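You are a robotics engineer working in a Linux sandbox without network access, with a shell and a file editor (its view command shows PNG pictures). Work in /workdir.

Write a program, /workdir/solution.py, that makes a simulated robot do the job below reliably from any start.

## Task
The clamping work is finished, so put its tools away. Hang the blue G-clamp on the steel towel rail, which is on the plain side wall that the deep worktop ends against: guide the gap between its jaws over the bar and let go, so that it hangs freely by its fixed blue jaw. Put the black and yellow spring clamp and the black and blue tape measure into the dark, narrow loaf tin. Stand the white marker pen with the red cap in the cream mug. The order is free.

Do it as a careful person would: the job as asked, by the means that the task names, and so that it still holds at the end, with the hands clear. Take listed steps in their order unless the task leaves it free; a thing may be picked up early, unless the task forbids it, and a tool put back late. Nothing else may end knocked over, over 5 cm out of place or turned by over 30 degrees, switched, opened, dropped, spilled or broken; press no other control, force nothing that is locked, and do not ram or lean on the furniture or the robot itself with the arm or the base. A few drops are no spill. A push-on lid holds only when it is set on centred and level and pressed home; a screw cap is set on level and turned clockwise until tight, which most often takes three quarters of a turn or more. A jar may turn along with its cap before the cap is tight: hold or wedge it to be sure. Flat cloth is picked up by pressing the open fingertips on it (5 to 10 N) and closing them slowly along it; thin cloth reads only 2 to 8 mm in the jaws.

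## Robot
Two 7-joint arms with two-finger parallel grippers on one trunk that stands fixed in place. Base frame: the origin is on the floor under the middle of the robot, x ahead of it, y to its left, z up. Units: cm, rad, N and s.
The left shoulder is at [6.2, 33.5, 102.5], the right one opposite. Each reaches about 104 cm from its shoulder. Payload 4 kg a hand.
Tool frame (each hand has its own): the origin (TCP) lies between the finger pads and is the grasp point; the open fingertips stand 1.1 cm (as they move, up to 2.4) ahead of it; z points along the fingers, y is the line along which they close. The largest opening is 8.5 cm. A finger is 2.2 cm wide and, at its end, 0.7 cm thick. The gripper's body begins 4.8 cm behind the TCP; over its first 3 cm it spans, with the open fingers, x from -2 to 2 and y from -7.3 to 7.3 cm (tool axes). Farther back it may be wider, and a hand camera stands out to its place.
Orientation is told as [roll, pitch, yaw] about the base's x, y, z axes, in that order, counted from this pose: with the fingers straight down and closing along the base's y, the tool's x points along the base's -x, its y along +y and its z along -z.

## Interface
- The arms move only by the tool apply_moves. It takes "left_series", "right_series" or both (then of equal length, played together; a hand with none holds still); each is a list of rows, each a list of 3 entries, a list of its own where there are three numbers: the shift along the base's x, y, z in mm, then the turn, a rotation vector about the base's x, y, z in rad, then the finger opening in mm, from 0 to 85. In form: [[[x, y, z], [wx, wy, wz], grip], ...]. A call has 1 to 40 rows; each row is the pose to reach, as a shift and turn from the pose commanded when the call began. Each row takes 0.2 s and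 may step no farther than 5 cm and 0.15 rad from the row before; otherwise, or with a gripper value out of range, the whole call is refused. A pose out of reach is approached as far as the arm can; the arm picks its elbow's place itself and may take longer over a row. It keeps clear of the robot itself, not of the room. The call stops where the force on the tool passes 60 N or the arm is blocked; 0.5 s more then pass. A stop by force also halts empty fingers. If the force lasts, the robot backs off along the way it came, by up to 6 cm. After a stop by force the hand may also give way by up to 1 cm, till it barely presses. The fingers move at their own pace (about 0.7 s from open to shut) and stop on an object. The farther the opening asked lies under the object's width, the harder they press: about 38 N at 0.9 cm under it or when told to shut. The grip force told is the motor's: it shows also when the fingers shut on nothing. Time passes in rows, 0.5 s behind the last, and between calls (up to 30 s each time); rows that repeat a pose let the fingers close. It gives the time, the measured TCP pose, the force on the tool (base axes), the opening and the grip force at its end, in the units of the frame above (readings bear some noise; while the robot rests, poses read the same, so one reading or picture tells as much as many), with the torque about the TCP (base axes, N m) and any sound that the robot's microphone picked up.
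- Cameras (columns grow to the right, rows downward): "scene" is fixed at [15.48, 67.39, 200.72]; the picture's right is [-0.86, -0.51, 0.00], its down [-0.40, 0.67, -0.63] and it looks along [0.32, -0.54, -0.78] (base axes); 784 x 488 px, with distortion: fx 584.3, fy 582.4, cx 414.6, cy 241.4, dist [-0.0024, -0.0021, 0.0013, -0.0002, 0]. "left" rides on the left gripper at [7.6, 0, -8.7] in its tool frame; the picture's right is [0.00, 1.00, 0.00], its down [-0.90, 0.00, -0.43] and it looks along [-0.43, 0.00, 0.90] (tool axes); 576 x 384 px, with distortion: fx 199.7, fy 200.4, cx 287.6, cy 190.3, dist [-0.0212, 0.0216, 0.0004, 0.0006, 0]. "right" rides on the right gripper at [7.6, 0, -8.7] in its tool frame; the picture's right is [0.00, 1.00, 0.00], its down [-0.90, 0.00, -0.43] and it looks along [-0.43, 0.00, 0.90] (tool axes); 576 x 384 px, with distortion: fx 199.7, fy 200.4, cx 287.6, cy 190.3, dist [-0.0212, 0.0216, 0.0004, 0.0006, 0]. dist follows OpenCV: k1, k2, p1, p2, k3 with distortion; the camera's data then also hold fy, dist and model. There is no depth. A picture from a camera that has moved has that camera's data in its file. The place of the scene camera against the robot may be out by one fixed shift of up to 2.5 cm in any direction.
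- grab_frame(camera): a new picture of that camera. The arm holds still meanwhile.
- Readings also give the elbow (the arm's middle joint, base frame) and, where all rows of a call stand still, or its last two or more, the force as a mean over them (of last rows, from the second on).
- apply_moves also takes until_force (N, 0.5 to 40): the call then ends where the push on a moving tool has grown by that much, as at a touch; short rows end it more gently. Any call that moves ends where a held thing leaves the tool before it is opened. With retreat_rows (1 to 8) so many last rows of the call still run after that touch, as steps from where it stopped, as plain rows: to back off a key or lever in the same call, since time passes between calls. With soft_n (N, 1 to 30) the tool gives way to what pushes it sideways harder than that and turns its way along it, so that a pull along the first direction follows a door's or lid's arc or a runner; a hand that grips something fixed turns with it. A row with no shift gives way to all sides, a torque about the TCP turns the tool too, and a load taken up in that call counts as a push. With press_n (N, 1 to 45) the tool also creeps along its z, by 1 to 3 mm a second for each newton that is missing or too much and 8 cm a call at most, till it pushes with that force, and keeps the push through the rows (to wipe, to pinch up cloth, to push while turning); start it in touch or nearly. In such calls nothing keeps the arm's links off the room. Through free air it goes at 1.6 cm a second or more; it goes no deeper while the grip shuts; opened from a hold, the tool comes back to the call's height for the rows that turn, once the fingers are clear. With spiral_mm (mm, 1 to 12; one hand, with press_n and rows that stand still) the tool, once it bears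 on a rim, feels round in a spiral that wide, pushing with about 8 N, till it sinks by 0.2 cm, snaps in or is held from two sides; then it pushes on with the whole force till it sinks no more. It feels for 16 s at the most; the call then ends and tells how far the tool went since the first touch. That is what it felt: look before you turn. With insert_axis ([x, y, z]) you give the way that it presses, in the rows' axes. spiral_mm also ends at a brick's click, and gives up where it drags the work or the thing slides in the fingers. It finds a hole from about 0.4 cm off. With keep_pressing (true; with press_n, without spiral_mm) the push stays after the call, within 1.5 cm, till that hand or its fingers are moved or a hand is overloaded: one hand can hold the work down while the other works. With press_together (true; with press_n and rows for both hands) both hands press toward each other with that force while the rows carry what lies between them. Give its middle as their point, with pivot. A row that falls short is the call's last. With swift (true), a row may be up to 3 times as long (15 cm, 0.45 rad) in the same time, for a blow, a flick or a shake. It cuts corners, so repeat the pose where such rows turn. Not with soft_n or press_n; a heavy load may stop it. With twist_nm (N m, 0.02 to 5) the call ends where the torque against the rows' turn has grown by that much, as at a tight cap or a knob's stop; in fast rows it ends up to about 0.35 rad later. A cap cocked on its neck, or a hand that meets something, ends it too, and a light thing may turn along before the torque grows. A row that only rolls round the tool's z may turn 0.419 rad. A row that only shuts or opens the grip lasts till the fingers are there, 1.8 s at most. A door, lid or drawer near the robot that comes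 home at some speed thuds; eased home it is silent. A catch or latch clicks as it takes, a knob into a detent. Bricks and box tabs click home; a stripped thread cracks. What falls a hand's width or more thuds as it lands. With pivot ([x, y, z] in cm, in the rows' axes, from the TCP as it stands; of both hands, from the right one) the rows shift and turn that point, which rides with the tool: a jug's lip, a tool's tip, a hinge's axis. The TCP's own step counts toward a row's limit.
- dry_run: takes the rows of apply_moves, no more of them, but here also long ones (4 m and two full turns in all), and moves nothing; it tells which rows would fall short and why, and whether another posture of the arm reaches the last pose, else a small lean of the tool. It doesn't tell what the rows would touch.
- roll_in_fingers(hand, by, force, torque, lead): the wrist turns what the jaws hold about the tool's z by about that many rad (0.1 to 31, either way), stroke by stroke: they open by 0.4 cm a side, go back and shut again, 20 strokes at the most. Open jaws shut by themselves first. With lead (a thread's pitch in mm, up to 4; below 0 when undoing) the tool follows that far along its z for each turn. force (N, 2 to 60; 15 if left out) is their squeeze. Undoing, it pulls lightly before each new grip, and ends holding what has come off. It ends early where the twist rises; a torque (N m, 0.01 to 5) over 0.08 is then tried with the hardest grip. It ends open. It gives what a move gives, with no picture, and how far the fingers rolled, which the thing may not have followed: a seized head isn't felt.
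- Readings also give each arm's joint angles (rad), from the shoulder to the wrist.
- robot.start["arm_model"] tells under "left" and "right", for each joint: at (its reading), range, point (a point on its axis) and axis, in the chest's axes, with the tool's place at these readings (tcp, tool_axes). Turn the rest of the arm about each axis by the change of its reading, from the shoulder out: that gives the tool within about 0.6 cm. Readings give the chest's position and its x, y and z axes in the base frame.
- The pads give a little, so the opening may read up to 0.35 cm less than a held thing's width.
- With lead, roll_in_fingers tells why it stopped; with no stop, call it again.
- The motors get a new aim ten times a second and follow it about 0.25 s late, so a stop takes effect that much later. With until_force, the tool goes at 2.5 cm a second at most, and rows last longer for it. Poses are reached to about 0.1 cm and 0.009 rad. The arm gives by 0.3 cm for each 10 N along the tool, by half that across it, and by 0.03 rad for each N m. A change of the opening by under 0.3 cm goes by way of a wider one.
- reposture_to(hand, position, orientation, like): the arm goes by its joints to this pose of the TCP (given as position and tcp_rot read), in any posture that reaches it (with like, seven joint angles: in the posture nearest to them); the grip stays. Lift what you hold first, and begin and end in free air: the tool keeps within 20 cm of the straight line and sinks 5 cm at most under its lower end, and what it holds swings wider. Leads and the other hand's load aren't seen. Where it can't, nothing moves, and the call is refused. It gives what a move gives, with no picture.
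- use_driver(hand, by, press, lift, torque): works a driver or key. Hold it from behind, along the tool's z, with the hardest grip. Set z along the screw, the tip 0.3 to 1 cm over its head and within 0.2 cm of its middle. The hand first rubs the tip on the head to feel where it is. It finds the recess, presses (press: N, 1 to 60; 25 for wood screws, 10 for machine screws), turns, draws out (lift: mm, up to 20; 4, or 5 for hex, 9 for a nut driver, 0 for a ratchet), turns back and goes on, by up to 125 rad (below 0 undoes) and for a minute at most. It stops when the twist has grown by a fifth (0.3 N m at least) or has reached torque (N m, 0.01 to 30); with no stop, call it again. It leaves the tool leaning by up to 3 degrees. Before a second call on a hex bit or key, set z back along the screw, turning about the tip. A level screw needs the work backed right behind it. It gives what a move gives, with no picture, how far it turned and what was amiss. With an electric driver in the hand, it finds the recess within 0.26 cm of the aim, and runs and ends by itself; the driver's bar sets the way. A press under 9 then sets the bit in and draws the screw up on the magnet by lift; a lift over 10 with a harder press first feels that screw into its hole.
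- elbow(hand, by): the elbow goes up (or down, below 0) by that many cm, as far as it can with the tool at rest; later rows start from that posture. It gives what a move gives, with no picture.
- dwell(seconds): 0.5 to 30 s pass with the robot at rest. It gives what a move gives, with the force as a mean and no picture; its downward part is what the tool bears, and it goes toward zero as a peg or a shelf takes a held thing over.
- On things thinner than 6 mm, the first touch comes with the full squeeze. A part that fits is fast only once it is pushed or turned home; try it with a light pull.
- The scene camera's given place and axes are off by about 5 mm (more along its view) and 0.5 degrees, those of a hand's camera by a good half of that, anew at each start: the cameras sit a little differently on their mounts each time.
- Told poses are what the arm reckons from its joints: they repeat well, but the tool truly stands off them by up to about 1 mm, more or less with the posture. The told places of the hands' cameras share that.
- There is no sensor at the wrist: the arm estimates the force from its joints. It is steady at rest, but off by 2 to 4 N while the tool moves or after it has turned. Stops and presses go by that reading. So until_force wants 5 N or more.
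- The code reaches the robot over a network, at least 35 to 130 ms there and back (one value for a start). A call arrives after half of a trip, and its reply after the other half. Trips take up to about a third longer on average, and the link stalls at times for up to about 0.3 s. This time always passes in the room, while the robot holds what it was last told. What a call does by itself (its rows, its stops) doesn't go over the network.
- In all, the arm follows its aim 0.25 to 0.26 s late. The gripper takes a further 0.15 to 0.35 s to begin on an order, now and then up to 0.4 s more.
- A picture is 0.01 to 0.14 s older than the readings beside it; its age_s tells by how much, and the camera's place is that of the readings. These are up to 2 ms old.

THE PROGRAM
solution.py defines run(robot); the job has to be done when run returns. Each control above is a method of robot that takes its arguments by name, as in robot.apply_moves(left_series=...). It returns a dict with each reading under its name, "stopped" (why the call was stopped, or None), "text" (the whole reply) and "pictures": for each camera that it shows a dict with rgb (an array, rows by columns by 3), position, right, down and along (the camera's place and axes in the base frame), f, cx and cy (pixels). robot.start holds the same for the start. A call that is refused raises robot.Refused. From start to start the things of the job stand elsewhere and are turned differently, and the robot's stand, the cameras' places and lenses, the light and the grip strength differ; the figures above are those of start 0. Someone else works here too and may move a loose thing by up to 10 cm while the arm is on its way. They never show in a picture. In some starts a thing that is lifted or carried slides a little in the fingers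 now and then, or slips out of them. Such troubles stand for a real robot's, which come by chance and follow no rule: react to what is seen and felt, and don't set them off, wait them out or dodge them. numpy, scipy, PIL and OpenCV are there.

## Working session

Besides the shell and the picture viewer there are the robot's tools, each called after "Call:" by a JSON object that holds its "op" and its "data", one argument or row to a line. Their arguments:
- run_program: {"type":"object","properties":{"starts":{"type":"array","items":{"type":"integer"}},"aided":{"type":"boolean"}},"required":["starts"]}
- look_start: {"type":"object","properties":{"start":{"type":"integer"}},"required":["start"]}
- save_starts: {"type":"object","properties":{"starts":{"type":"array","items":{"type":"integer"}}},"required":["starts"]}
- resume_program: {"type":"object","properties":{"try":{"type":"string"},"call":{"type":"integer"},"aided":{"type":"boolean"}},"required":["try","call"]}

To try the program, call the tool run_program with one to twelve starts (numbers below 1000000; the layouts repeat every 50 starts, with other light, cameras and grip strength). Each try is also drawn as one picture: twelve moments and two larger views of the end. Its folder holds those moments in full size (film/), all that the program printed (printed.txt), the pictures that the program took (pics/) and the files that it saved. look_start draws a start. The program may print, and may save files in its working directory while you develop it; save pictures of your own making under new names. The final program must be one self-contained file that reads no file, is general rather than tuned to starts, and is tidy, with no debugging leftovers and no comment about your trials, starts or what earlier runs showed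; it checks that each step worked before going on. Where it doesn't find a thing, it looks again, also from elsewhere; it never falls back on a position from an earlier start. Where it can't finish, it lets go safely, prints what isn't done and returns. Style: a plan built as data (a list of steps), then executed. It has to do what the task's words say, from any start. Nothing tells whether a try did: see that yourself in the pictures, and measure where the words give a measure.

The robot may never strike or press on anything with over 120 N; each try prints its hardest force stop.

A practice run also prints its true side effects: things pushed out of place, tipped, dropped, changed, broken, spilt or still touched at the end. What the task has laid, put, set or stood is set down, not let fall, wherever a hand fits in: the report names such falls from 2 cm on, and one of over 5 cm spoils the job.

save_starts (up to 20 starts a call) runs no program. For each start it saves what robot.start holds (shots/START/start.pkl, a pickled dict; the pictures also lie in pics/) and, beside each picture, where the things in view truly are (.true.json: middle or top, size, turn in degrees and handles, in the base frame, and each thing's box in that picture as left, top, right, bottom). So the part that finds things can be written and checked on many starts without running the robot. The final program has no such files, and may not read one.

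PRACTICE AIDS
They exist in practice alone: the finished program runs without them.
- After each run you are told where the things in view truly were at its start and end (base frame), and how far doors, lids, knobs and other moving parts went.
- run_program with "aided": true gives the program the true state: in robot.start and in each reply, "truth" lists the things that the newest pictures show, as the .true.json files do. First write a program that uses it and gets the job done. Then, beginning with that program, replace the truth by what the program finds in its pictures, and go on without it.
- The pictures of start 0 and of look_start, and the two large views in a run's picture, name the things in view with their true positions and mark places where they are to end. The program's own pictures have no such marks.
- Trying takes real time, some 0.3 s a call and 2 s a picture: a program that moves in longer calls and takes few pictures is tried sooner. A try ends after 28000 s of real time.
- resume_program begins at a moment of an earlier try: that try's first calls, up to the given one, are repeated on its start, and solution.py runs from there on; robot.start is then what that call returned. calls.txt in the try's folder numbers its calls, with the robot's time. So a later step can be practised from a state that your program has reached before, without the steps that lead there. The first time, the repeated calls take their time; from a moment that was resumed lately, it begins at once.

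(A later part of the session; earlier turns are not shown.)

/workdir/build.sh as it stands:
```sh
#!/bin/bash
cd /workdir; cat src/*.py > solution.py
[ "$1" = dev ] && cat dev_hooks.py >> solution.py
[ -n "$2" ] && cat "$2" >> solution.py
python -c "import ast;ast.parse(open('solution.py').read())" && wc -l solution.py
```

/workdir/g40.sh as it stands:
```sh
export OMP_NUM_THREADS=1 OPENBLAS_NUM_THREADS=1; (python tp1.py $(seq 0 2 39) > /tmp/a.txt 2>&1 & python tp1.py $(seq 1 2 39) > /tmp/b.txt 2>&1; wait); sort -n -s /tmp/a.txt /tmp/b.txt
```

```bash
cd /workdir && cat src/j_job.py
```

```text
# ------------------------------------------------------------------ the job

TOUCH = 9.0
ATTEMPTS = 5
RAIL_LOOKS = [(48, (0, 0.8, 0.6)), (34, (0.3, 1, 0.1)), (32, (-0.3, 0.5, 1)), (36, (-0.3, 1, 0.4)), (36, (0.3, 0.7, 0.8))]
HOME_LOOKS = {RAIL: [(0.8, 1, 0.3), (-0.8, 1, 0.3)], TIN: [(0, 0, 1), (0.3, 0.2, 1)], MUG: [(0.4, 0, 1), (-0.4, 0, 1)]}
SQUARE = np.array([(x, y, 0) for x in (-1, 0, 1) for y in (-1, 0, 1)], float)


class Job:
    """Carries out the steps of the plan."""

    def __init__(self, robot):
        self.rig, self.scene = Rig(robot), Scene()
        self.planner, self.eyes = Planner(self.rig, self.scene), Eyes(self.rig, self.scene)
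        self.ways_out = {hand: [] for hand in HANDS}
        self.rough, self.doubted = {}, {RAIL}

    def carry_out(self, step):
        """Tries a step until it works, and tells whether it did."""
        for _ in range(ATTEMPTS):
            try:
                for hand in HANDS:
                    self.withdraw(hand)
                step.action(self, *step.subjects)
                return True
            except Setback as setback:
                print(f"{step.title}: {setback}")
                if isinstance(setback, Dropped):
                    self.scene.last_seen[setback.name] = setback.pose
                if isinstance(setback, Lost):
                    break
        return False

    # Moving

    def is_near(self, stroke):
        distance, angle = apart(self.rig.tool(stroke.hand), stroke.keys[0])
        return distance < 4 and angle < 0.25 and abs(self.rig.joints(stroke.hand) - stroke.posture).max() < 0.4

    def go(self, stroke):
        """Brings a hand to the beginning of a stroke."""
        if self.is_near(stroke):
            if max(np.array(apart(self.rig.tool(stroke.hand), stroke.keys[0])) * [1, 15]) > 0.3:
                self.rig.slide(stroke.hand, stroke.keys[:1])
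            return
        route = self.planner.route(stroke.hand, stroke.posture)
        if route is None:
            raise Setback(f"no free way was found for the {stroke.hand} arm")
        self.rig.swing(stroke.hand, route, stroke.keys[0])

    def park(self, hand):
        """Parks an arm, and first the other one if that is in its way."""
        if self.planner.route(hand, PARKED) is None:
            self.go(self.planner.parked[other(hand)])
        self.go(self.planner.parked[hand])

    def open_free_hands(self):
        for hand in HANDS:
            if hand not in self.rig.loads:
                self.rig.set_grip(hand, WIDE_OPEN)

    def feel(self, hand, pose, leeway=0.5, step=1.0, touch=TOUCH):
        """Moves in where it may touch, noting the way out; a touch is welcome only within leeway of the pose."""
        self.ways_out[hand].insert(0, self.rig.tool(hand))
        touched = self.rig.slide(hand, [pose], step, touch)
        short = apart(self.rig.tool(hand), pose)[0]
        if touched and short > leeway:
            raise Setback(f"the {hand} hand met something {short:.1f} cm before its aim")
        return touched

    def withdraw(self, hand):
        """Takes a hand's way out; if that is cut short, its end is kept for one more try."""
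        way = self.ways_out[hand]
        if way:
            self.ways_out[hand] = way[1:][-1:]
            self.rig.slide(hand, way, step=1.5)
            self.ways_out[hand] = []

    def view(self, points, distance, direction, **options):
        """Takes a picture of the points with the hand that is best placed for it, an empty one if possible."""
        self.open_free_hands()
        strokes = [self.planner.viewpoint(hand, points, distance, direction) for hand in HANDS]
        stroke = min(filter(None, strokes), key=lambda stroke: stroke.cost + 3 * (stroke.hand in self.rig.loads), default=None)
        if stroke:
            self.go(stroke)
            return self.rig.look(stroke.hand, **options)

    # Finding things

    def survey(self):
        """Gets a rough idea of the room from the scene camera, with the arms in two places."""
        for _ in range(2):
            picture = self.rig.look("scene")
            self.eyes.scan(picture, WITHIN_REACH)
            if self.scene.rail is None:
                self.eyes.add_rail_view(picture, afresh=True)
            self.stand_clear()
        self.rough = dict(self.scene.poses)

    def look_round(self):
        """Seeks the rail with the hands' cameras, from the middle of the room outward."""
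        for heading in np.radians([-60, -110, -20, 60, 110, 20]):
            outward = turn(Z, heading)
            points = carry(shift(30, 0, 110) @ outward @ shift(55 * X), 15 * SQUARE)
            picture = self.view(points, 55, 0.8 * Z - outward[:3, 0], masking_loads=True)
            if picture and self.eyes.add_rail_view(picture, afresh=True):
                return
        raise Setback("the rail was not seen in any direction")

    def locate_rail(self):
        """Fixes the rail from three near views."""
        if not self.eyes.rail_views:
            self.look_round()
        good = 0
        for distance, direction in RAIL_LOOKS:
            picture = self.view(self.scene.landmarks(RAIL), distance, self.scene.rail[:3, :3] @ direction, masking_loads=True)
            if picture and self.eyes.add_rail_view(picture, afresh=good < 2):
                good += 1
            if good == 3:
                self.doubted.discard(RAIL)
                return
        self.eyes.rail_views = []
        raise Setback("the hands' cameras did not bear out the place of the rail")

    def locate(self, name):
        """Fixes a resting thing from above, searching for it if it is not where it was thought to be."""
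        if name == RAIL:
            return self.locate_rail()
        for place in self.search_places(name):
            points = self.scene.landmarks(name) if name in self.scene.poses else np.r_[place, WORKTOP] + 12 * SQUARE
            picture = self.view(points, 32 if name in self.scene.poses else 42, Z)
            if picture is None:
                continue
            if name in self.scene.poses and self.eyes.spot(name, picture).match < SURE:
                self.scene.forget(name)
            self.eyes.scan(picture, place + 28 * SQUARE[:, :2])
            fixed = self.eyes.refresh(picture, reach=52)
            self.doubted -= set(fixed)
            if name in fixed:
                return
        raise Lost(f"the {name} was not found")

    def search_places(self, name):
        """Where to look for a thing: where it is thought to be, else ever farther from where it was last seen."""
        known = [self.scene.last_seen[name]] if name in self.scene.last_seen else list(self.scene.poses.values())
        origin = np.mean([pose[:2, 3] for pose in known] or [(60, 0)], axis=0)
        places = [origin] + sorted(WITHIN_REACH, key=lambda place: np.linalg.norm(place - origin))
        if name not in self.scene.poses:
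            self.eyes.scan(self.rig.look("scene"), WITHIN_REACH)
        for _ in range(8):
            yield self.scene.poses[name][:2, 3] if name in self.scene.poses else places.pop(0)

    def check_place(self, name, pictures):
        """Makes sure that a thing still rests where it did, with the scene camera if the pictures do not show it."""
        stays = self.eyes.confirm(name, pictures, 1.0)
        if stays is None:
            stays = self.eyes.confirm(name, [self.rig.look("scene")], 2.2)
        if stays is False:
            self.doubted.add(name)
            raise Setback(f"the {name} is no longer where it was")

    def locate_things(self):
        """Fixes every thing with a hand's camera, and learns from that how far the scene camera is out."""
        self.doubted |= set(SEEK_ORDER)
        for name in sorted(SEEK_ORDER, key=lambda name: (name not in self.scene.poses, name != TIN)):
            if name in self.doubted:
                self.locate(name)
            errors = [self.scene.poses[each][:3, 3] - pose[:3, 3] for each, pose in self.rough.items()
                      if each in self.scene.poses and each not in self.doubted]
            if len(errors) > 2:
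                self.rig.scene_shift = np.median(errors, axis=0) * [1, 1, 0]

    # Taking hold

    def hover(self, name, home):
        """Brings a hand over a thing and looks, until the planned grasp fits what it sees."""
        for _ in range(4):
            stroke, hold = self.planner.pick(name, home)
            planned = self.scene.poses[name]
            self.park(other(stroke.hand))
            self.go(stroke)
            picture = self.rig.look(stroke.hand)
            self.eyes.refresh(picture, reach=35)
            sighting = self.eyes.spot(name, picture)
            if sighting.match < SURE or sighting.visible < 0.5:
                self.locate(name)
                continue
            self.scene.move(name, sighting.pose)
            stroke.keys = sighting.pose @ inverse(planned) @ stroke.keys
            if displacement(SHAPES[name], planned, sighting.pose) < 2 and self.planner.still_clear(stroke, name):
                return stroke, hold
        raise Setback(f"the {name} was never where the hand had aimed")

    def pinch(self, stroke, name):
        """Shuts the fingers, and opens them again if they do not stop at the thing's width."""
        self.rig.set_grip(stroke.hand, 0.0)
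        width = self.rig.opening(stroke.hand)
        if not -0.75 < width - stroke.width < 0.6:
            self.rig.set_grip(stroke.hand, stroke.opening)
            raise Setback(f"the fingers shut to {width:.1f} cm where the {name} should be {stroke.width:.1f} cm wide")
        return width

    def fetch(self, name, home):
        """Picks a thing up from the worktop."""
        self.doubted.add(name)
        self.open_free_hands()
        stroke, hold = self.hover(name, home)
        hand, (_, near, grasp, *rising, high) = stroke.hand, stroke.keys
        self.rig.set_grip(hand, stroke.opening)
        self.feel(hand, near)
        self.check_place(name, [self.rig.look(hand)])
        self.planner.tried_holds.append((name, hold))
        self.feel(hand, grasp, leeway=0.7, step=0.4)
        width = self.pinch(stroke, name)
        self.scene.spare_places[name] = self.scene.poses.pop(name)
        self.rig.loads[hand] = Load(name, hold)
        self.ways_out[hand] = [high]
        self.rig.slide(hand, rising, step=1.0)
        if abs(self.rig.opening(hand) - width) > 0.45:
            self.rig.slide(hand, rising[::-1] + [grasp], 1.0, TOUCH)
            del self.rig.loads[hand]
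            self.rig.set_grip(hand, stroke.opening)
            raise Setback(f"the {name} turned in the fingers and was laid down again")
        self.withdraw(hand)

    def hand_over(self, giving, taking, hold):
        """Passes a thing to the other hand, for a grasp that suits its home."""
        giver, taker = giving.hand, taking.hand
        name, planned = self.rig.loads[giver].name, taking.keys[1] @ hold
        self.open_free_hands()
        self.go(giving)
        self.go(taking)
        self.eyes.fit_load(giver, [self.rig.look(hand) for hand in HANDS])
        if displacement(SHAPES[name], planned, self.rig.held(giver)) > 3:
            raise Setback(f"the {name} has shifted in the fingers")
        before, grasp = self.rig.held(giver) @ inverse(planned) @ taking.keys
        self.rig.set_grip(taker, taking.opening)
        self.feel(taker, before)
        self.feel(taker, grasp, leeway=0.8)
        self.pinch(taking, name)
        self.rig.loads = {taker: Load(name, hold)}
        self.ways_out = {taker: [], giver: [giving.keys[1]]}
        self.rig.set_grip(giver, giving.opening)
        self.withdraw(giver)

    # Putting down

    def plan_delivery(self, home):
        """The stroke that takes the load home, after passing it between the hands where that is better."""
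        for passes_left in (2, 1, 0):
            hand, = self.rig.loads
            self.park(other(hand))
            self.eyes.fit_load(hand, [self.rig.look(hand)])
            stroke = self.planner.place(hand, home)
            limit = stroke.cost if stroke else np.inf
            passing = self.planner.handover(hand, home, limit) if passes_left and limit > HANDOVER_COST + 1.5 else None
            if not passing:
                break
            self.hand_over(*passing)
        if not stroke:
            raise Setback(f"the {hand} hand has no way to the {home} in this grasp")
        return stroke

    def post_watcher(self, stroke, home):
        """Has the free hand look across the plane in which the load can slip, at the load and its home."""
        watcher, load = other(stroke.hand), self.rig.loads[stroke.hand]
        points = np.vstack([carry(self.rig.held(stroke.hand), SHAPES[load.name].middles[::2]), self.scene.landmarks(home)])
        across = stroke.keys[0][:3, 1] * [1, 1, 0]
        across *= np.sign(across @ (self.rig.arms[watcher].shoulder - points.mean(axis=0)))
        self.open_free_hands()
        post = self.planner.viewpoint(watcher, points, 36, across + 0.9 * Z, beside=stroke)
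        if post:
            self.go(post)

    def line_up(self, stroke, home):
        """Brings the load before its home and corrects its aim by what the cameras show there."""
        hand = stroke.hand
        self.go(stroke)
        if home in SHAPES:
            self.post_watcher(stroke, home)
        for _ in range(4):
            pictures = [self.rig.look(each) for each in HANDS]
            self.eyes.fit_load(hand, pictures)
            if home in SHAPES:
                self.check_place(home, pictures)
            stroke = self.planner.place(hand, home)
            if not stroke:
                raise Setback(f"the {hand} hand has no way to the {home} any more")
            arrived = self.is_near(stroke)
            self.go(stroke)
            if arrived:
                return stroke
        raise Setback("the load kept shifting in the fingers")

    def let_go(self, stroke, home):
        """Lowers the load until it is borne, opens the fingers and draws the hand back."""
        hand, (_, entry, low, rest, back, away) = stroke.hand, stroke.keys
        name, beyond = self.rig.loads[hand].name, 1.5 if home == RAIL else 0.7
        self.doubted.add(home)
        self.feel(hand, entry)
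        self.feel(hand, low)
        borne = self.feel(hand, shift(-beyond * Z) @ rest, leeway=beyond + 1.3, step=0.2, touch=6.0)
        if home == RAIL and not borne:
            raise Setback("the rail did not take the clamp's weight")
        if home in SHAPES:
            self.check_place(home, [self.rig.look(each) for each in HANDS])
        self.doubted.discard(home)
        self.scene.poses[name] = self.scene.last_seen[name] = self.rig.held(hand)
        self.scene.homes[name] = home
        del self.rig.loads[hand]
        self.ways_out[hand] = [self.rig.tool(hand) @ inverse(rest) @ back, away]
        self.rig.set_grip(hand, stroke.opening)
        self.withdraw(hand)

    def deliver(self, home):
        self.let_go(self.line_up(self.plan_delivery(home), home), home)

    def is_home(self, name, home):
        """Looks whether a thing that was last seen near its home is there, from a second side if need be."""
        frame = self.scene.rail if home == RAIL else self.scene.poses[home]
        if name in self.scene.last_seen and np.linalg.norm((self.scene.last_seen[name] - frame)[:2, 3]) < 16:
            for direction in HOME_LOOKS[home]:
                points = self.scene.landmarks(name if home == RAIL and name in self.scene.poses else home)
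                picture = self.view(points, 30, frame[:3, :3] @ direction)
                if picture and self.eyes.at_home(name, home, picture):
                    return True
        self.scene.forget(name)
        return False

    # The steps of the plan

    def put_away(self, name, home):
        if home in self.doubted or (home in SHAPES and home not in self.scene.poses):
            self.locate(home)
        if not self.rig.loads:
            if (name in self.scene.homes or name not in self.scene.poses) and self.is_home(name, home):
                return
            if name in self.doubted or name not in self.scene.poses:
                self.locate(name)
            self.fetch(name, home)
        self.deliver(home)
        if not self.is_home(name, home):
            raise Setback(f"the pictures do not show the {name} at the {home}")

    def empty_hands(self):
        """Sets down what is still held, where it was taken from."""
        for name in [load.name for load in self.rig.loads.values()]:
            self.deliver(SPARE_PLACE)
            self.scene.forget(name)

    def stand_clear(self):
        for hand in HANDS:
            self.park(hand)


@dataclass
class Step:
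    title: str
    action: callable
    subjects: tuple = ()


PLAN = [
    Step("survey the room", Job.survey),
    Step("locate the towel rail", Job.locate_rail),
    Step("locate the things on the worktop", Job.locate_things),
    Step("hang the G-clamp on the towel rail", Job.put_away, (G_CLAMP, RAIL)),
    Step("put the spring clamp into the loaf tin", Job.put_away, (SPRING_CLAMP, TIN)),
    Step("put the tape measure into the loaf tin", Job.put_away, (TAPE, TIN)),
    Step("stand the marker pen in the mug", Job.put_away, (MARKER, MUG)),
    Step("take the hands clear", Job.stand_clear),
]
LET_GO_SAFELY = Step("set down what is held", Job.empty_hands)


def run(robot):
    job, waiting = Job(robot), PLAN
    for _ in range(3):
        failed = []
        for step in waiting:
            if not job.carry_out(step):
                failed.append(step)
                if not job.carry_out(LET_GO_SAFELY):
                    print("Not done:", "; ".join(each.title for each in [LET_GO_SAFELY] + waiting[waiting.index(step):]))
                    return
        if not failed:
            print("All the tools are put away.")
            return
        waiting = [step for step in PLAN if step in failed or step is PLAN[-1]]
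    print("Not done:", "; ".join(step.title for step in failed))
```

```bash
cd /workdir && cat src/i_eyes.py src/d_vision.py src/e_rail.py
```

```text
# ------------------------------------------------------------ keeping watch

SEEK_ORDER = [G_CLAMP, MUG, SPRING_CLAMP, TAPE, TIN, MARKER]
WITHIN_REACH = np.array([(x, y) for x in (15, 45, 75, 105) for y in range(-105, 106, 30)
                         if 15 < np.hypot(x - 6, abs(y) - 33) < 100], float)
SURE = 0.45


class Eyes:
    """Brings the scene and the loads up to date from pictures."""

    def __init__(self, rig, scene):
        self.rig, self.scene = rig, scene
        self.rail_views = []

    def others(self, name):
        held = [(SHAPES[load.name], self.rig.held(hand)) for hand, load in self.rig.loads.items() if load.name != name]
        return self.scene.others(name) + held

    def spot(self, name, picture, reach=13):
        """The best match for a resting thing at or near the place where it is thought to be."""
        shape, pose, others = SHAPES[name], self.scene.poses[name], self.others(name)
        there = settle(shape, picture, pose, others)
        near = seek(shape, picture, [pose[:2, 3]], reach, others)
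        return near if near.rank > there.rank + 0.05 else there

    def scan(self, picture, places):
        """Seeks the things that are missing around the places, and fits them again among their neighbours."""
        held = [load.name for load in self.rig.loads.values()]
        missing = [name for name in SEEK_ORDER if name not in self.scene.poses and name not in held]
        for name in missing * 2:
            if name in self.scene.poses:
                sighting = settle(SHAPES[name], picture, self.scene.poses[name], self.others(name))
            else:
                sighting = seek(SHAPES[name], picture, places, 16, self.others(name))
            if sighting.merit > SURE:
                self.scene.move(name, sighting.pose)

    def refresh(self, picture, reach=45):
        """Fixes the loose things that a hand's camera sees well and close by, and tells their names."""
        fixed = []
        for name in SEEK_ORDER:
            pose = self.scene.poses.get(name)
            if pose is not None and name not in self.scene.homes and np.linalg.norm(pose[:3, 3] - picture.eye) < reach:
                sighting = self.spot(name, picture)
                if sighting.visible > 0.85 and sighting.merit > SURE:
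                    self.scene.move(name, sighting.pose)
                    fixed.append(name)
        return fixed

    def confirm(self, name, pictures, tolerance):
        """Whether a resting thing is where it is thought to be; None if no picture shows that place well."""
        shape, pose = SHAPES[name], self.scene.poses[name]
        expected, picture = max(((close_patch(each, shape, pose, self.others(name)).judge(pose), each) for each in pictures),
                                key=lambda pair: pair[0].visible)
        if expected.visible < 0.55:
            return None
        sighting = self.spot(name, picture)
        stays = np.linalg.norm((sighting.pose - pose)[:3, 3]) < tolerance or sighting.rank < expected.rank + 0.1
        return bool(stays and sighting.match > 0.3)

    def fit_load(self, hand, pictures):
        """Finds how a held thing sits in the fingers, and tells by how much that differs from what was thought."""
        load, tool = self.rig.loads[hand], self.rig.tool(hand)
        shape, believed = SHAPES[load.name], self.rig.held(hand)
        pads = tool @ shift(0, 0, fingertip(self.rig.opening(hand)) - 0.8)
        turns = [turn(Y, np.radians([0, -15, 15, -35, 35, -60, 60, -90, 90])), turn(X, np.radians([-20, 20, -45, 45, -80, 80]))]
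        seeds = pads @ np.concatenate(turns) @ inverse(pads) @ believed
        patches = [close_patch(picture, shape, seeds[:3], self.others(load.name)) for picture in pictures]

        def score(pose):
            slip, angle = apart(inverse(pads) @ pose @ inverse(believed) @ pads, np.eye(4))
            return sum(patch.fit(pose) for patch in patches) - shape.radius * (0.08 * slip ** 2 + 0.5 * angle ** 2)

        pose = max((polish(score, seed, pads, [0, 2, 3, 4]) for seed in seeds), key=score)
        pose = polish(score, pose, pads, [0, 2, 3, 4, 5], step=0.4)
        if score(pose) < score(believed) + 0.1 * shape.radius:
            return 0.0
        load.pose = inverse(tool) @ pose
        return displacement(shape, believed, pose)

    def add_rail_view(self, picture, afresh):
        """Fits the rail to this and the earlier views, and tells whether this one bears it out."""
        views = self.rail_views + [RailView(picture)]
        results = [fit_rail(views, self.scene.rail)] if self.scene.rail is not None else []
        if afresh:
            joints = [self.rig.arms[hand].chain(self.rig.joints(hand))[0] for hand in HANDS]
            results.append(find_rail(views, np.vstack(joints + [pose[:3, 3] for pose in self.scene.poses.values()])))
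        pose, supports = max(results, key=lambda result: sum(result[1]))
        if supports[-1] > SURE:
            near = [view for view in views if np.linalg.norm(view.picture.eye - pose[:3, 3]) < 75]
            self.rail_views = near[-4:] if len(near) > 1 else views
            self.scene.set_rail(pose)
        return supports[-1] > SURE

    def at_home(self, name, home, picture):
        """Whether a picture shows the thing at home; if so, its pose there is noted."""
        self.refresh(picture)
        shape, others = SHAPES[name], self.others(name)
        if home == TIN:
            sighting = seek(shape, picture, [self.scene.poses[TIN][:2, 3]], 10, others, WORKTOP + TIN_FLOOR)
            inside = sighting.pose is not None and SHAPES[TIN].parts[0].box.at(self.scene.poses[TIN]).distance(sighting.pose[:3, 3]) < 0
        else:
            seeds = self.scene.settled_poses(name, home)
            patch = close_patch(picture, shape, seeds, others)
            seed = max(seeds, key=patch.fit)
            patch = close_patch(picture, shape, seed, others)
            sighting = patch.judge(polish(lambda pose: patch.fit(pose) - 0.2 * displacement(shape, seed, pose) ** 2,
                                          seed, seed, list(range(6)), step=0.4))
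            inside = displacement(shape, seed, sighting.pose) < 4
        if not (inside and sighting.merit > 0.25):
            return False
        self.scene.poses[name], self.scene.homes[name] = sighting.pose, home
        return True


# ------------------------------------------------------------------- vision

COLOUR_WEIGHTS = {"blue": 1.0, "yellow": 1.0, "red": 1.0, "red-dot": 1.0, "cream": 1.0,
                  "dark": 0.6, "hollow": 0.6, "shaded": 0.5, "steel": 0.4, "white": 0.3}


class Picture:
    """A camera picture as hue and lightness, with the distance at which the robot blocks each pixel."""

    def __init__(self, data, robot_balls):
        self.eye = np.array(data["position"], float)
        self.axes = np.array([data["right"], data["down"], data["along"]], float).T
        self.focal = np.array([data["f"], data.get("fy", data["f"])])
        self.centre = np.array([data["cx"], data["cy"]])
        self.lens = data.get("dist", np.zeros(5))
        logs = np.log(cv2.GaussianBlur(np.asarray(data["rgb"], np.float32), (0, 0), 0.7) + 6)
        self.light = logs.mean(axis=2)
        hue = logs[..., :2] - logs[..., 1:]
        hue -= np.median(hue[self.light > np.median(self.light)], axis=0)
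        self.cover = self._cover(robot_balls)
        self.layers = np.dstack([hue, self.light, self.cover])

    def _cover(self, balls):
        rows, columns = self.light.shape
        rays = self.rays(np.dstack(np.meshgrid(np.arange(1.5, columns, 4), np.arange(1.5, rows, 4))))
        cover = np.full(rays.shape[:2], 999, np.float32)
        for centre, radius in zip(balls[:, :3] - self.eye, balls[:, 3]):
            distance = np.linalg.norm(centre)
            if distance > radius + 2:
                hit = rays @ centre > np.sqrt(distance ** 2 - radius ** 2)
                cover[hit] = np.minimum(cover[hit], distance - radius)
        return cv2.resize(cover, (columns, rows), interpolation=cv2.INTER_NEAREST)

    def rays(self, pixels):
        plane = (pixels - self.centre) / self.focal
        return unit(plane @ self.axes[:, :2].T + self.axes[:, 2])

    def pixels(self, points):
        local = ((points - self.eye) @ self.axes).astype(np.float32)
        depth = np.maximum(local[..., 2], 1e-3)
        x, y = np.clip(local[..., 0] / depth, -3, 3), np.clip(local[..., 1] / depth, -3, 3)
        k1, k2, p1, p2, k3 = map(float, self.lens)
        r = np.minimum(x * x + y * y, 3.5)
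        scale = 1 + r * (k1 + r * (k2 + r * k3))
        u = (x * scale + 2 * p1 * x * y + p2 * (r + 2 * x * x)) * float(self.focal[0]) + float(self.centre[0])
        v = (y * scale + 2 * p2 * x * y + p1 * (r + 2 * y * y)) * float(self.focal[1]) + float(self.centre[1])
        return np.where(local[..., 2] > 1, u, np.float32(-9)), v

    def sample(self, layers, points):
        """The layers' values where a grid of points appears; zero outside the picture."""
        return cv2.remap(layers, *self.pixels(points), cv2.INTER_LINEAR)


def colour_maps(reddish, yellowish, light, glint, sparkle):
    """How surely each pixel shows each colour, from 0 to 1.

    light is relative to the wider surroundings and glint to the nearest ones; sparkle is fine contrast.
    """
    blue = ramp(-yellowish - 0.5 * reddish, 0.10, 0.30)
    yellow = ramp(yellowish - np.maximum(reddish - 0.2, 0), 0.20, 0.50)
    red = ramp(reddish - 0.7 * np.maximum(yellowish, 0), 0.15, 0.50)
    cream = ramp(yellowish, 0.03, 0.11) * ramp(reddish - 0.4 * yellowish, 0.14, 0.06)
    plain = 1 - np.maximum(np.maximum(blue, yellow), red)
    dark = plain * ramp(light, -0.35, -0.85)
    return {"blue": blue, "yellow": yellow, "red": red, "red-dot": red, "cream": cream,
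            "shaded": cream * ramp(light, -0.15, -0.5), "dark": dark, "hollow": dark,
            "white": plain * ramp(glint, 0.0, 0.08), "steel": plain * ramp(sparkle, 0.015, 0.06)}


@dataclass
class Sighting:
    """match: how well the visible share of the thing has its colours; outline: how well its edges fit."""
    pose: np.ndarray = None
    match: float = 0.0
    visible: float = 0.0
    outline: float = 0.0

    @property
    def merit(self):
        return self.match * self.visible + min(self.match, 0.15) * (1 - self.visible)

    @property
    def rank(self):
        return self.merit + self.outline


class Patch:
    """The part of a picture that falls on a square plane, made ready to compare with one shape."""

    def __init__(self, picture, shape, plane, half, scale, others):
        self.shape, self.plane, self.scale, self.middle = shape, plane, scale, int(half * scale)
        self.to_plane = inverse(plane)
        self.eye = carry(self.to_plane, picture.eye[None])[0]
        self.offsets = np.arange(-self.middle, self.middle + 1) / scale
        points = plane[:3, 3] + self.offsets[None, :, None] * plane[:3, 0] + self.offsets[:, None, None] * plane[:3, 1]
        reddish, yellowish, light, cover = np.moveaxis(picture.sample(picture.layers, points), -1, 0)
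        free = cover > np.linalg.norm(points - picture.eye, axis=-1) + 3
        light = np.where(free, light - np.percentile(light[free], 75), 0) if free.any() else 0 * light
        maps = colour_maps(reddish, yellowish, light, light - self._blur(light, 1.2),
                           self._blur(abs(light - self._blur(light, 0.4)), 0.25))
        shown = np.dstack([maps[colour] for colour in shape.colours]).astype(np.float32)
        telling = np.array([COLOUR_WEIGHTS[colour] == 1 for colour in shape.colours])
        self.known = free[..., None] | (telling & (shown > 0.5))
        for neighbour, pose in others:
            outline = cv2.dilate(self.draw(pose, neighbour).max(axis=2), np.ones((3, 3))) > 0
            nearer = np.linalg.norm(pose[:3, 3] - picture.eye) < np.linalg.norm(plane[:3, 3] - picture.eye) + 4
            if nearer and not (neighbour.walls and neighbour.parts[0].box.at(pose).distance(plane[:3, 3]) < 0):
                self.known[outline] &= telling & (shown[outline] > 0.5)
            self.known[outline] &= [colour.replace("hollow", "dark") not in neighbour.colours for colour in shape.colours]
        self.shown = np.where(self.known, shown, 0).astype(np.float32)
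        self.weights = np.array([COLOUR_WEIGHTS[colour] for colour in shape.colours], np.float32)
        by_light = [colour in ("dark", "hollow") for colour in shape.colours]
        relief = (np.where(by_light, -3 * light[..., None], self.shown) * self.known).astype(np.float32)
        relief -= self._blur(relief, 0.6) / np.maximum(self._blur(self.known.astype(np.float32), 0.6), 1e-3)
        self.gain = (self.known * self.weights * (self.shown - 0.5 + relief)).astype(np.float32)

    def _blur(self, layers, width):
        return cv2.GaussianBlur(layers, (0, 0), width * self.scale).reshape(layers.shape)

    def draw(self, pose, shape=None):
        """One layer for each of the shape's colours, set where the camera would see it."""
        shape, local = shape or self.shape, self.to_plane @ pose
        rays = carry(local, shape.corners) - self.eye
        reach = abs(self.eye[2]) / np.maximum(-np.sign(self.eye[2]) * rays[:, 2], 0.5)
        spots = (((self.eye[:2] + rays[:, :2] * reach[:, None]) * self.scale + self.middle) * 16).astype(np.int32)
        canvas = np.zeros((len(self.offsets), len(self.offsets), len(shape.colours)), np.float32)
        for i in np.argsort(-np.linalg.norm(carry(local, shape.middles) - self.eye, axis=1)):
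            hull = cv2.convexHull(spots[shape.spans[i]:shape.spans[i + 1]])
            cv2.fillConvexPoly(canvas, hull, shape.paints[i], shift=4)
        return canvas

    def fit(self, pose):
        """Area by which the picture bears a pose out."""
        return float(np.vdot(self.draw(pose), self.gain)) / self.scale ** 2

    def _ring(self, canvas):
        layer = canvas[..., self.shape.colours.index(self.shape.key)]
        inner, outer = (cv2.dilate(layer, cv2.getStructuringElement(cv2.MORPH_ELLIPSE, (size, size)))
                        for size in (2 * int(width * self.scale) + 1 for width in (0.8, 2.8)))
        return outer - inner

    def judge(self, pose):
        """The sighting of the thing at a pose."""
        canvas, key = self.draw(pose), self.shape.colours.index(self.shape.key)
        visible = (canvas * self.known).sum(axis=(0, 1))
        matched = (canvas * self.shown).sum(axis=(0, 1)) / (visible + 0.1 * self.scale ** 2)
        ring = self._ring(canvas) * self.known[..., key]
        spill = (ring * self.shown[..., key]).sum() / (ring.sum() + 1)
        match = min(matched[key], np.average(matched, weights=self.weights * (visible > 0) + 1e-6)) - spill
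        areas = canvas.sum(axis=(0, 1)) + 1
        return Sighting(pose, match, np.average(visible / areas, weights=self.weights),
                        np.vdot(canvas, self.gain) / (areas @ self.weights))

    def sweep(self, pose):
        """A rough match for the pose shifted to each pixel of the plane."""
        canvas, key = self.draw(pose), self.shape.colours.index(self.shape.key)
        ring = self._ring(canvas)
        areas = canvas.sum(axis=(0, 1))
        weights = self.weights * (areas > 3 * self.scale ** 2)
        stencil = canvas / (areas + 1) * weights / (weights.sum() + 0.01)
        stencil[..., key] -= ring / (ring.sum() + 1)
        rows, columns = np.nonzero(stencil.any(axis=2))
        top, left = rows.min(initial=self.middle), columns.min(initial=self.middle)
        stencil = stencil[top:rows.max(initial=self.middle) + 1, left:columns.max(initial=self.middle) + 1]
        shown = np.where(self.known, self.shown, np.float32(0.25))
        return sum(cv2.filter2D(shown[..., i], -1, stencil[..., i], anchor=(int(self.middle - left), int(self.middle - top)))
                   for i in range(len(self.weights)))


def polish(score, pose, frame, freedoms, step=0.7, lever=6.0):
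    """Climbs to the best pose nearby; freedoms index the frame's three shifts and three turns."""
    def moved(amounts):
        motion = np.zeros(6)
        motion[freedoms] = amounts
        change = shift(motion[:3])
        change[:3, :3] = cv2.Rodrigues(motion[3:] / lever)[0]
        return frame @ change @ inverse(frame) @ pose

    best = np.zeros(len(freedoms))
    for size in (step, -step / 2):
        simplex = best + size * np.eye(len(best) + 1, len(best), -1)
        best = minimize(lambda amounts: -score(moved(amounts)), best, method="Nelder-Mead",
                        options={"initial_simplex": simplex, "xatol": 0.06, "fatol": np.inf}).x
    return moved(best)


def close_patch(picture, shape, poses, others):
    """A patch that faces the camera and takes in the thing at a pose, or at each of several."""
    places = carry(poses, shape.centre[None]).reshape(-1, 3)
    middle = places.mean(axis=0)
    half = shape.radius + 4 + np.linalg.norm(places - middle, axis=1).max()
    return Patch(picture, shape, facing(middle, middle - picture.eye, picture.axes[:, 0]), half, min(5.0, 100 / half), others)


def settle(shape, picture, pose, others):
    """Fits a thing that rests on a level surface near a given pose."""
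    patch = close_patch(picture, shape, pose, others)
    return patch.judge(polish(patch.fit, pose, shift(pose[:3, 3]), [0, 1, 5]))


def guesses(shape, picture, place, reach, others, level):
    """Rough matches (score, pose) for a thing that rests within reach of a place."""
    plane = shift(place[0], place[1], level + carry(shape.rests[0], shape.centre[None])[0, 2])
    patch = Patch(picture, shape, plane, reach + shape.radius + 3, min(2.5, 22 / shape.radius), others)
    if patch.shown[..., shape.colours.index(shape.key)].max() < 0.5:
        return
    yaws = np.radians(np.arange(0, 180 if shape.symmetric else 360, 12))
    poses = np.array([flat(place[0], place[1], yaw, level) @ rest for rest in shape.rests for yaw in yaws])
    scores = np.array([patch.sweep(pose) for pose in poses])
    xs, ys = np.meshgrid(patch.offsets, patch.offsets)
    scores[:, np.maximum(abs(xs), abs(ys)) > reach] = -9
    for _ in range(5):
        index, row, column = np.unravel_index(scores.argmax(), scores.shape)
        x, y = xs[row, column], ys[row, column]
        yield scores[index, row, column], shift(x, y, 0) @ poses[index]
        alike = apart(poses, poses[index])[1] < 0.7
        scores[alike[:, None, None] & (np.hypot(xs - x, ys - y) < shape.radius / 2)] = -9


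def seek(shape, picture, places, reach, others, level=WORKTOP):
    """The best match for a thing that rests near one of the places, if anything there has its colour."""
    rough = sorted((guess for place in places for guess in guesses(shape, picture, place, reach, others, level)),
                   key=lambda guess: -guess[0])
    sightings = [settle(shape, picture, pose, others) for score, pose in rough[:8] if score > rough[0][0] - 0.25]
    return max(sightings, key=lambda sighting: sighting.rank, default=Sighting())


# ------------------------------------------------------------ the towel rail
# Its frame lies in the middle of the bar: x along it, y away from the wall, z up.

RAIL = "towel rail"
RAIL_HALF, RAIL_DEPTH, RAIL_RADIUS = 20.0, 8.5, 0.75
RAIL_HEIGHTS = WORKTOP + np.arange(16, 24.1, 2.0)
RAIL_LINE = np.array([(x, 0, 0) for x in np.linspace(-19, 19, 13)]
                     + [(x, -y, 0) for x in (-RAIL_HALF, RAIL_HALF) for y in (1.5, 3, 4.5, 6, 7.5)])
RAIL_FLANKS = np.array([(x, y, z) for x in np.linspace(-13, 13, 5) for y, z in ((3, -3), (-3, 3))]
                       + [(x, y, 0) for x in (-27, 27) for y in (0, -3, -6)])


class RailView:
    """A picture's fine edges, to find a thin bar before a plain wall."""

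    def __init__(self, picture):
        self.picture = picture
        smooth = cv2.GaussianBlur(picture.light, (0, 0), 0.8)
        slopes = [cv2.Sobel(smooth, cv2.CV_32F, dx, 1 - dx) / 8 for dx in (0, 1)]
        edges = np.hypot(*[slope - cv2.GaussianBlur(slope, (0, 0), 4) for slope in slopes])
        self.free = cv2.erode((picture.cover > 900).astype(np.float32), np.ones((9, 9)))
        grain = np.percentile(edges[self.free > 0], 35)
        self.edges = np.tanh(np.maximum(edges - 1.5 * grain, 0) / 0.02).astype(np.float32)

    def blurred(self, width):
        return np.dstack([cv2.GaussianBlur(self.edges, (0, 0), width) * self.free, self.free])

    def support(self, layers, poses):
        """For each pose of the rail: edges along it less edges beside it."""
        line, flanks = (self.picture.sample(layers, carry(poses, points)) for points in (RAIL_LINE, RAIL_FLANKS))
        beside = flanks[..., 0].sum(axis=1) / (flanks[..., 1].sum(axis=1) + 0.1)
        return (np.sqrt(line[..., 0]) - np.sqrt(beside)[:, None] * line[..., 1]).mean(axis=1)

    def candidates(self):
        """Poses of the rail that would explain one of the picture's straight edges."""
        light = self.picture.light - cv2.GaussianBlur(self.picture.light, (0, 0), 8)
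        segments = cv2.createLineSegmentDetector().detect(np.clip(128 + 500 * light, 0, 255).astype(np.uint8))[0]
        segments = np.zeros((0, 2, 2)) if segments is None else segments.reshape(-1, 2, 2)
        column, row = segments.mean(axis=1).astype(int).T
        segments = segments[(self.free[row, column] > 0) & (np.linalg.norm(segments[:, 0] - segments[:, 1], axis=1) > 15)]
        index, height, slide = combinations(np.arange(len(segments)), RAIL_HEIGHTS, np.arange(-16, 17, 1.6))
        rays, eye = self.picture.rays(segments)[index], self.picture.eye
        travel = (height[:, None] - eye[2]) / rays[..., 2]
        ends = eye + rays * travel[..., None]
        length, along = np.linalg.norm(ends[:, 1] - ends[:, 0], axis=1), unit(ends[:, 1] - ends[:, 0])
        middle = ends.mean(axis=1) + slide[:, None] * along
        along *= -np.sign((np.cross(Z, along) * middle).sum(axis=1, keepdims=True))
        fits = (travel.min(axis=1) > 15) & (length > 6) & (length / 2 + abs(slide) < RAIL_HALF + 3)
        return shift(middle[fits]) @ turn(Z, np.arctan2(along[fits, 1], along[fits, 0]))


def find_rail(views, free_points):
    """The rail's pose and its support in each view; its wall must leave the free points in the room."""
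    poses = np.concatenate([view.candidates() for view in views])
    poses = poses[(np.linalg.norm(poses[:, :2, 3], axis=1) < 135)
                  & (carry(inverse(poses), free_points)[..., 1].min(axis=1) > 0)]
    if not len(poses):
        return None, [0.0]
    rough = [view.blurred(3.0) for view in views]
    scores = np.concatenate([sum(view.support(layers, batch) for view, layers in zip(views, rough))
                             for batch in np.array_split(poses, len(poses) // 20000 + 1)])
    results = []
    for _ in range(4):
        pose = poses[scores.argmax()]
        scores[np.linalg.norm(poses[:, :3, 3] - pose[:3, 3], axis=1) < 6] = -9
        results.append(fit_rail(views, pose))
    return max(results, key=lambda result: sum(result[1]))


def fit_rail(views, pose):
    """The nearby pose that lies best amid the edges, and its support in each view."""
    layers = [view.blurred(4.0) for view in views]

    def score(pose):
        edges = [view.picture.sample(each, carry(pose[None], RAIL_LINE))[..., 0].mean() for view, each in zip(views, layers)]
        return sum(edges) - abs(pose[2, 3] - np.clip(pose[2, 3], RAIL_HEIGHTS[0], RAIL_HEIGHTS[-1]))

    pose = polish(score, pose, pose, [0, 1, 2, 5], step=1.2, lever=RAIL_HALF)
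    return pose, [float(view.support(view.blurred(2.2), pose[None])[0]) for view in views]
```

```bash
cd /workdir && ./build.sh && cat dev_hooks.py only_g.py lib.py tr.sh && time ONLY=G- ./g40.sh
```

```text
2070 solution.py


# ===== development hooks (not part of the final program) =====
import pickle as _pickle, time as _time, functools as _ft
np.set_printoptions(precision=2, suppress=True, linewidth=200)
_D = dict(n=0, log=open("trace.txt", "w"), recs=[], job=None)
def _say(*a):
    t = _D["job"].rig.readings.get("time_s", 0) if _D["job"] else 0
    print("%6.1f" % t, "%3d" % _time.process_time(), *a, file=_D["log"], flush=True)
def _ps(P):
    return "None" if P is None else "(%.1f %.1f %.1f y%d)" % (*P[:3, 3], np.degrees(yaw_of(P)))
def _ss(s):
    return "%s m%.2f v%.2f o%.2f" % (_ps(s.pose), s.match, s.visible, s.outline)
def _hook(cls, name, after=None, before=None):
    f = getattr(cls, name)
    @_ft.wraps(f)
    def g(self, *a, **k):
        if before: before(self, *a, **k)
        r = f(self, *a, **k)
        if after: after(self, r, *a, **k)
        return r
    setattr(cls, name, g)
def _state(job):
    return dict(poses=dict(job.scene.poses), homes=dict(job.scene.homes), rail=job.scene.rail, shift=job.rig.scene_shift.copy(),
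                loads={h: (l.name, l.pose.copy()) for h, l in job.rig.loads.items()},
                readings={k: v for k, v in job.rig.readings.items() if k not in ("pictures", "arm_model", "text")})
def _dump():
    _pickle.dump(_D["recs"], open("recs.pkl", "wb"))
def _looked(rig, picture, camera, **k):
    if _D["recs"]: _D["recs"][-1]["after"] = _state(_D["job"])
    picture.tag = "#%d%s" % (len(_D["recs"]), camera[0])
    _D["recs"].append(dict(camera=camera, before=_state(_D["job"]), options=k, truth=_D.get("truth")))
    _say("look", picture.tag, picture.eye.round(0)); _dump()
class _Spy:
    def __init__(s, robot): s._r = robot
    def __getattr__(s, n): return getattr(s._r, n)
    def reposture_to(s, **k):
        try: return s._r.reposture_to(**k)
        except s._r.Refused:
            rig = _D["job"].rig; _say("REFUSED", k["hand"], "from", rig.joints(k["hand"]).tolist(), "to", np.round(k["like"], 2).tolist(), "other", rig.joints(other(k["hand"])).tolist()); raise
    def grab_frame(s, **k):
        r = s._r.grab_frame(**k); _D["truth"] = r.get("truth"); return r
_hook(Job, "__init__", before=lambda s, robot: None, after=lambda s, r, robot: (_D.update(job=s), _pickle.dump({k: v for k, v in robot.start.items() if k != "pictures"}, open("start.pkl", "wb"))))
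_hook(Rig, "look", _looked)
def _called(rig, r, control, **k):
    h = k.get("hand") or ("left" if "left_series" in k else "right")
    _say("  ", control[:6], h[0], _ps(rig.tool(h)), "w%.2f/%d" % (rig.opening(h), rig.readings[h + "_gripper_force"]), "F", rig.force(h).round(0), (rig.readings.get("stopped") or "")[:90],
         rig.readings.get("sound") or rig.readings.get("sounds") or "")
_hook(Rig, "_call", _called)
_hook(Eyes, "spot", lambda e, r, name, p, *a: _say("   spot", p.tag, name, _ss(r), "d%.2f" % (displacement(SHAPES[name], e.scene.poses[name], r.pose))))
_hook(Eyes, "scan", lambda e, r, p, pl: _say("   scan", p.tag, *[n[:2] + _ps(P) for n, P in e.scene.poses.items()]))
_hook(Eyes, "confirm", lambda e, r, name, ps, t: _say("   confirm", *[p.tag for p in ps], name, r))
def _hold(G):
    g = inverse(G); return "at%s z%s y%s" % ((g[:3, 3] + 1.5 * g[:3, 2]).round(1), g[:3, 2].round(2), g[:3, 1].round(2))
_hook(Eyes, "fit_load", lambda e, r, h, ps: _say("   fit_load", *[p.tag for p in ps], "d%.2f" % r, _hold(e.rig.loads[h].pose)))
_hook(Eyes, "add_rail_view", lambda e, r, p, afresh: _say("   rail", p.tag, r, _ps(e.scene.rail), max(_D.pop("sups", [[0]]), key=sum)))
_hook(Eyes, "at_home", lambda e, r, n, h, p: _say("   at_home", p.tag, n, r, _ps(e.scene.poses.get(n)), _D.get("judged")))
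_hook(Patch, "judge", lambda s, r, pose: _D.update(judged=_ss(r)))
_fr = fit_rail
def fit_rail(views, pose):
    r = _fr(views, pose); _D.setdefault("sups", []).append(np.round(r[1], 2)); return r
def _st(s):
    return "None" if not s else "%s c%.1f lean%d w%.1f" % (s.hand, s.cost, np.degrees(np.arccos(np.clip(-s.keys[min(3, len(s.keys) - 1)][2, 2], -1, 1))), s.width)
_hook(Planner, "pick", lambda p, r, n, *a: _say("PICK", n, _st(r[0]), _hold(r[1])))
_hook(Planner, "place", lambda p, r, h, home: _say("PLACE", home, _st(r), _ps(r.keys[3] @ p.rig.loads[h].pose) if r else ""))
_hook(Planner, "handover", lambda p, r, *a: _say("HANDOVER", _hold(r[2]) if r else None))
_hook(Planner, "viewpoint", lambda p, r, h, *a, **k: _say("   viewpoint", h, _st(r)))
_hook(Job, "carry_out", before=lambda j, step: _say("=====", step.title), after=lambda j, r, step: _say("=====", r))
_print = print
def print(*a, **k):
    _print(*a, **k)
    if "file" not in k: _say("!!!!!", *a)
_run = run
def run(robot):
    try:
        _run(_Spy(robot))
    finally:
        if _D["recs"]: _D["recs"][-1]["after"] = _state(_D["job"])
        _dump()
        _print("sim time %.0f" % _D["job"].rig.readings["time_s"], "pictures", len(_D["recs"]))
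PLAN[:] = [s for s in PLAN if not s.subjects or s.subjects[0] == G_CLAMP]
import glob,time,sys
for f in sorted(glob.glob('/workdir/src/*.py')): exec(compile(open(f).read(),f,'exec'))
from dev import *
from mont import mont
np.set_printoptions(precision=2,suppress=True,linewidth=200)
def toolpose(d,h):
    P=shift(d[h+'_position']); P[:3,:3]=Rotation.from_euler('xyz',d[h+'_tcp_rot']).as_matrix(); return P@FINGERS_DOWN
def arms_of(d): return {h:Arm(d['arm_model'][h],np.array(d['chest position'])) for h in HANDS}
def balls_of(d,arms): return np.vstack([np.vstack([arms[h].balls(np.array(d[h+'_joint angles'])),carry_balls(toolpose(d,h),hand_outline(d[h+'_gripper_width']))]) for h in HANDS])
def overlay(c,items,k=2,cover=None):
    c=dict(c); c.update(f=c['f']*k,fy=c['fy']*k,cx=c['cx']*k+(k-1)/2,cy=c['cy']*k+(k-1)/2); im=cv2.resize(c['rgb'][...,::-1],None,fx=k,fy=k,interpolation=cv2.INTER_CUBIC)
    for n,P,col in items:
        S=SHAPES[n]; L=np.zeros(im.shape[:2],np.uint8); W=carry(P,S.corners)
        if ((W-c['position'])@c['along']).min()<1: continue
        uv=np.clip(proj(c,W),-5000,5000); dep=np.linalg.norm(carry(P,S.middles)-c['position'],axis=1)
        for i in np.argsort(-dep):
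            cl=S.parts[i].colour
            cv2.fillConvexPoly(L,cv2.convexHull((uv[S.spans[i]:S.spans[i+1]]*16).astype(np.int32)),1+S.colours.index(cl.split()[-1]) if cl else 9,shift=4)
        im[cv2.morphologyEx(L,cv2.MORPH_GRADIENT,np.ones((2,2)))>0]=col
    if cover is not None:
        L=cv2.resize((cover<900).astype(np.uint8),im.shape[1::-1],interpolation=0); im[cv2.morphologyEx(L,cv2.MORPH_GRADIENT,np.ones((2,2)))>0]=(255,0,255)
    return im
def perr(n,P,Q):
    a=np.degrees(apart(P,Q)[1])
    if SHAPES[n].symmetric: a=min(a,180-a)
    return P[:2,3]-Q[:2,3],a
#!/bin/bash
# tr.sh run [from] [to]
grep -v "viewpoint\|  spot\| look #\|scan #" $( [ -d runs/$1 ] && echo runs/$1 || echo runs/$1*)/trace.txt | awk -v a=${2:-0} -v b=${3:-9999} '$1>=a && $1<=b' | cut -c1-200 | awk '/repost/{n++; last=$0; next} {if(n){print last, "x" n; n=0} print}' | sed 's/  */ /g; s/apply_/mv/'
0 | G-:R(-0.4,1 y) l24 r0 c8.9 >L(-3.6,-0 x) e1.0 put l87 c1.8 sk25 v3 8s | N7/0,d0.3 N6/6,d0.1
1 | G-:L(-3.6,-0 x) l30 r0 c17.6 >R(2.5,4 y) e0.0 put l96 c4.1 sk25 v2 5s | N32/0,d0.0 N9/9,d0.1
2 | G-:R(-3.6,-0 x) l22 r11 c9.5 rear65 put l90 c3.2 sk-25 v4 7s | N11/11,d0.3
3 | G-:R(0.4,1 y) l0 r0 c7.6 >L(-3.6,-0 x) e0.0 put l87 c1.1 sk12 v2 9s | N5/0,d0.0 N6/4,d0.3
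4 | G-:R(-3.6,0 x) l30 r0 c7.0 rear65 put l89 c2.4 sk12 v6 11s | N13/13,d0.1
5 | G-:L(0.6,1 y) l24 r0 c8.0 >R(-3.6,-0 x) e0.0 put l87 c1.5 sk12 v5 8s | N7/0,d0.0 N13/13,d0.1
6 | G-:L(0.4,1 y) l0 r0 c7.7 >R(-3.6,-0 x) e0.2 put l87 c1.5 sk12 v4 9s | N5/0,d0.0 N26/22,d0.3
7 | G-:L(0.4,1 y) l0 r0 c4.5 put l88 c3.6 sk-35 v3 4s | N5/1,d0.1
8 | G-:R(0.4,1 y) l25 r5 c5.8 put l94 c3.5 sk-1 v4 8s | N8/5,d0.3
9 | G-:L(-3.6,0 x) l42 r0 c6.3 rear65 put l87 c1.6 sk-12 v3 9s | N13/1,d0.1
10 | G-:R(0.0,1 y) l24 r0 c5.3 put l94 c3.3 sk-12 v2 8s | N10/5,d0.1
11 | G-:R(-3.6,0 x) l30 r0 c6.3 rear65 put l88 c1.9 sk0 v3 7s | N13/12,d0.3
12 | G-:R(0.4,1 y) l0 r0 c5.2 put l75 c4.2 sk-27 v4 6s | N5/2,d0.3
13 | G-:R(-0.4,1 y) l36 r0 c7.5 put l73 c5.2 sk-34 v3 5s | N5/3,d0.3
14 | G-:L(-0.4,1 y) l24 r0 c7.9 >R(-3.6,-0 x) e0.0 put l88 c1.6 sk12 v5 19s | N7/0,d0.0 N30/25,d0.6
15 | G-:L(0.4,1 y) l0 r0 c3.7 put l88 c2.6 sk-35 v2 2s | N5/1,d0.3
16 | G-:R(0.4,1 y) l0 r0 c7.4 >L(-3.6,-0 x) e0.0 put l87 c1.1 sk12 v2 11s | N5/0,d0.0 N6/4,d0.3
17 | G-:R(-3.6,0 x) l42 r0 c5.9 rear65 put l88 c1.3 sk0 v3 5s | N13/11,d0.0
18 | G-:L(0.4,1 y) l0 r0 c7.9 >R(-3.6,-0 x) e1.0 put l87 c1.6 sk12 v6 8s | N5/1,d0.2 N17/17,d0.3
19 | G-:L(0.6,1 y) l12 r0 c7.7 >R(-3.6,-0 x) e0.0 put l88 c1.8 sk12 v4 12s | N5/0,d0.0 N19/15,d0.2
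20 | G-:L(-0.4,1 y) l36 r0 c8.8 >R(-3.6,-0 x) e1.0 put l87 c1.9 sk25 v7 6s | N5/3,d0.1 N11/11,d0.3
21 | G-:R(0.4,1 y) l0 r0 c5.3 put l75 c4.1 sk-27 v4 8s | N5/1,d0.3
22 | G-:R(-3.6,0 x) l30 r0 c6.9 rear65 put l89 c2.4 sk12 v6 9s | N13/13,d0.0
23 | G-:R(0.4,1 y) l0 r0 c11.4 >L(4.3,4 y) e0.0 >R(-3.6,-0 x) e0.0 put l88 c1.3 sk0 v7 10s | N5/0,d0.0 N12/0,d0.0 N13/13,d0.1
24 | G-:L(-0.5,1 y) l12 r0 c6.6 put l94 c4.4 sk-35 v2 6s | N13/3,d0.0
25 | G-:L(-3.6,0 x) l42 r0 c6.6 rear65 put l87 c1.9 sk-12 v3 8s | N13/1,d0.1
26 | G-:R(-0.5,1 y) l24 r0 c6.0 put l94 c3.4 sk-12 v4 7s | N14/8,d0.2
27 | G-:L(-3.6,0 x) l30 r5 c7.5 rear65 put l87 c2.0 sk-25 v3 8s | N12/12,d0.3
28 | G-:L(0.4,1 y) l0 r0 c3.8 put l88 c2.9 sk-35 v2 4s | N5/1,d0.2
29 | G-:L(0.2,1 y) l12 r0 c7.4 >R(-3.6,-0 x) e0.0 >L(0.4,1 y) e0.0 FAIL no place 29s | N4/0,d0.0 N2/0,d0.0
30 | G-:R(0.4,1 y) l0 r0 c5.1 put l75 c4.0 sk-27 v4 7s | N5/1,d0.3
31 | G-:R(-0.1,1 y) l36 r5 c8.0 put l73 c5.8 sk-34 v3 6s | N3/2,d0.3
32 | G-:R(-3.6,0 x) l18 r0 c7.3 rear65 put l89 c2.1 sk0 v2 8s | N13/11,d0.1
33 | G-:L(-0.4,1 y) l36 r0 c8.9 >R(-3.6,-0 x) e0.3 put l87 c2.0 sk12 v8 8s | N5/0,d0.0 N16/15,d0.3
34 | G-:L(-3.6,0 x) l42 r0 c6.9 rear65 put l87 c1.9 sk-25 v2 5s | N13/10,d0.1
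35 | G-:L(-3.6,0 x) l42 r0 c6.3 rear65 put l87 c1.6 sk-12 v3 8s | N13/3,d0.1
36 | G-:R(0.6,1 y) l24 r0 c4.9 put l94 c3.3 sk-12 v3 2s | N7/3,d0.1
37 | G-:R(-3.6,0 x) l42 r0 c6.1 rear65 put l88 c1.3 sk0 v4 6s | N13/13,d0.2
38 | G-:L(0.4,1 y) l0 r0 c4.3 put l88 c3.1 sk-35 v4 4s | N5/1,d0.1
39 | G-:L(-0.5,1 y) l12 r0 c6.6 put l94 c4.4 sk-35 v2 7s | N13/5,d0.2
real	2m52.650s
user	5m25.882s
sys	0m3.431s
```

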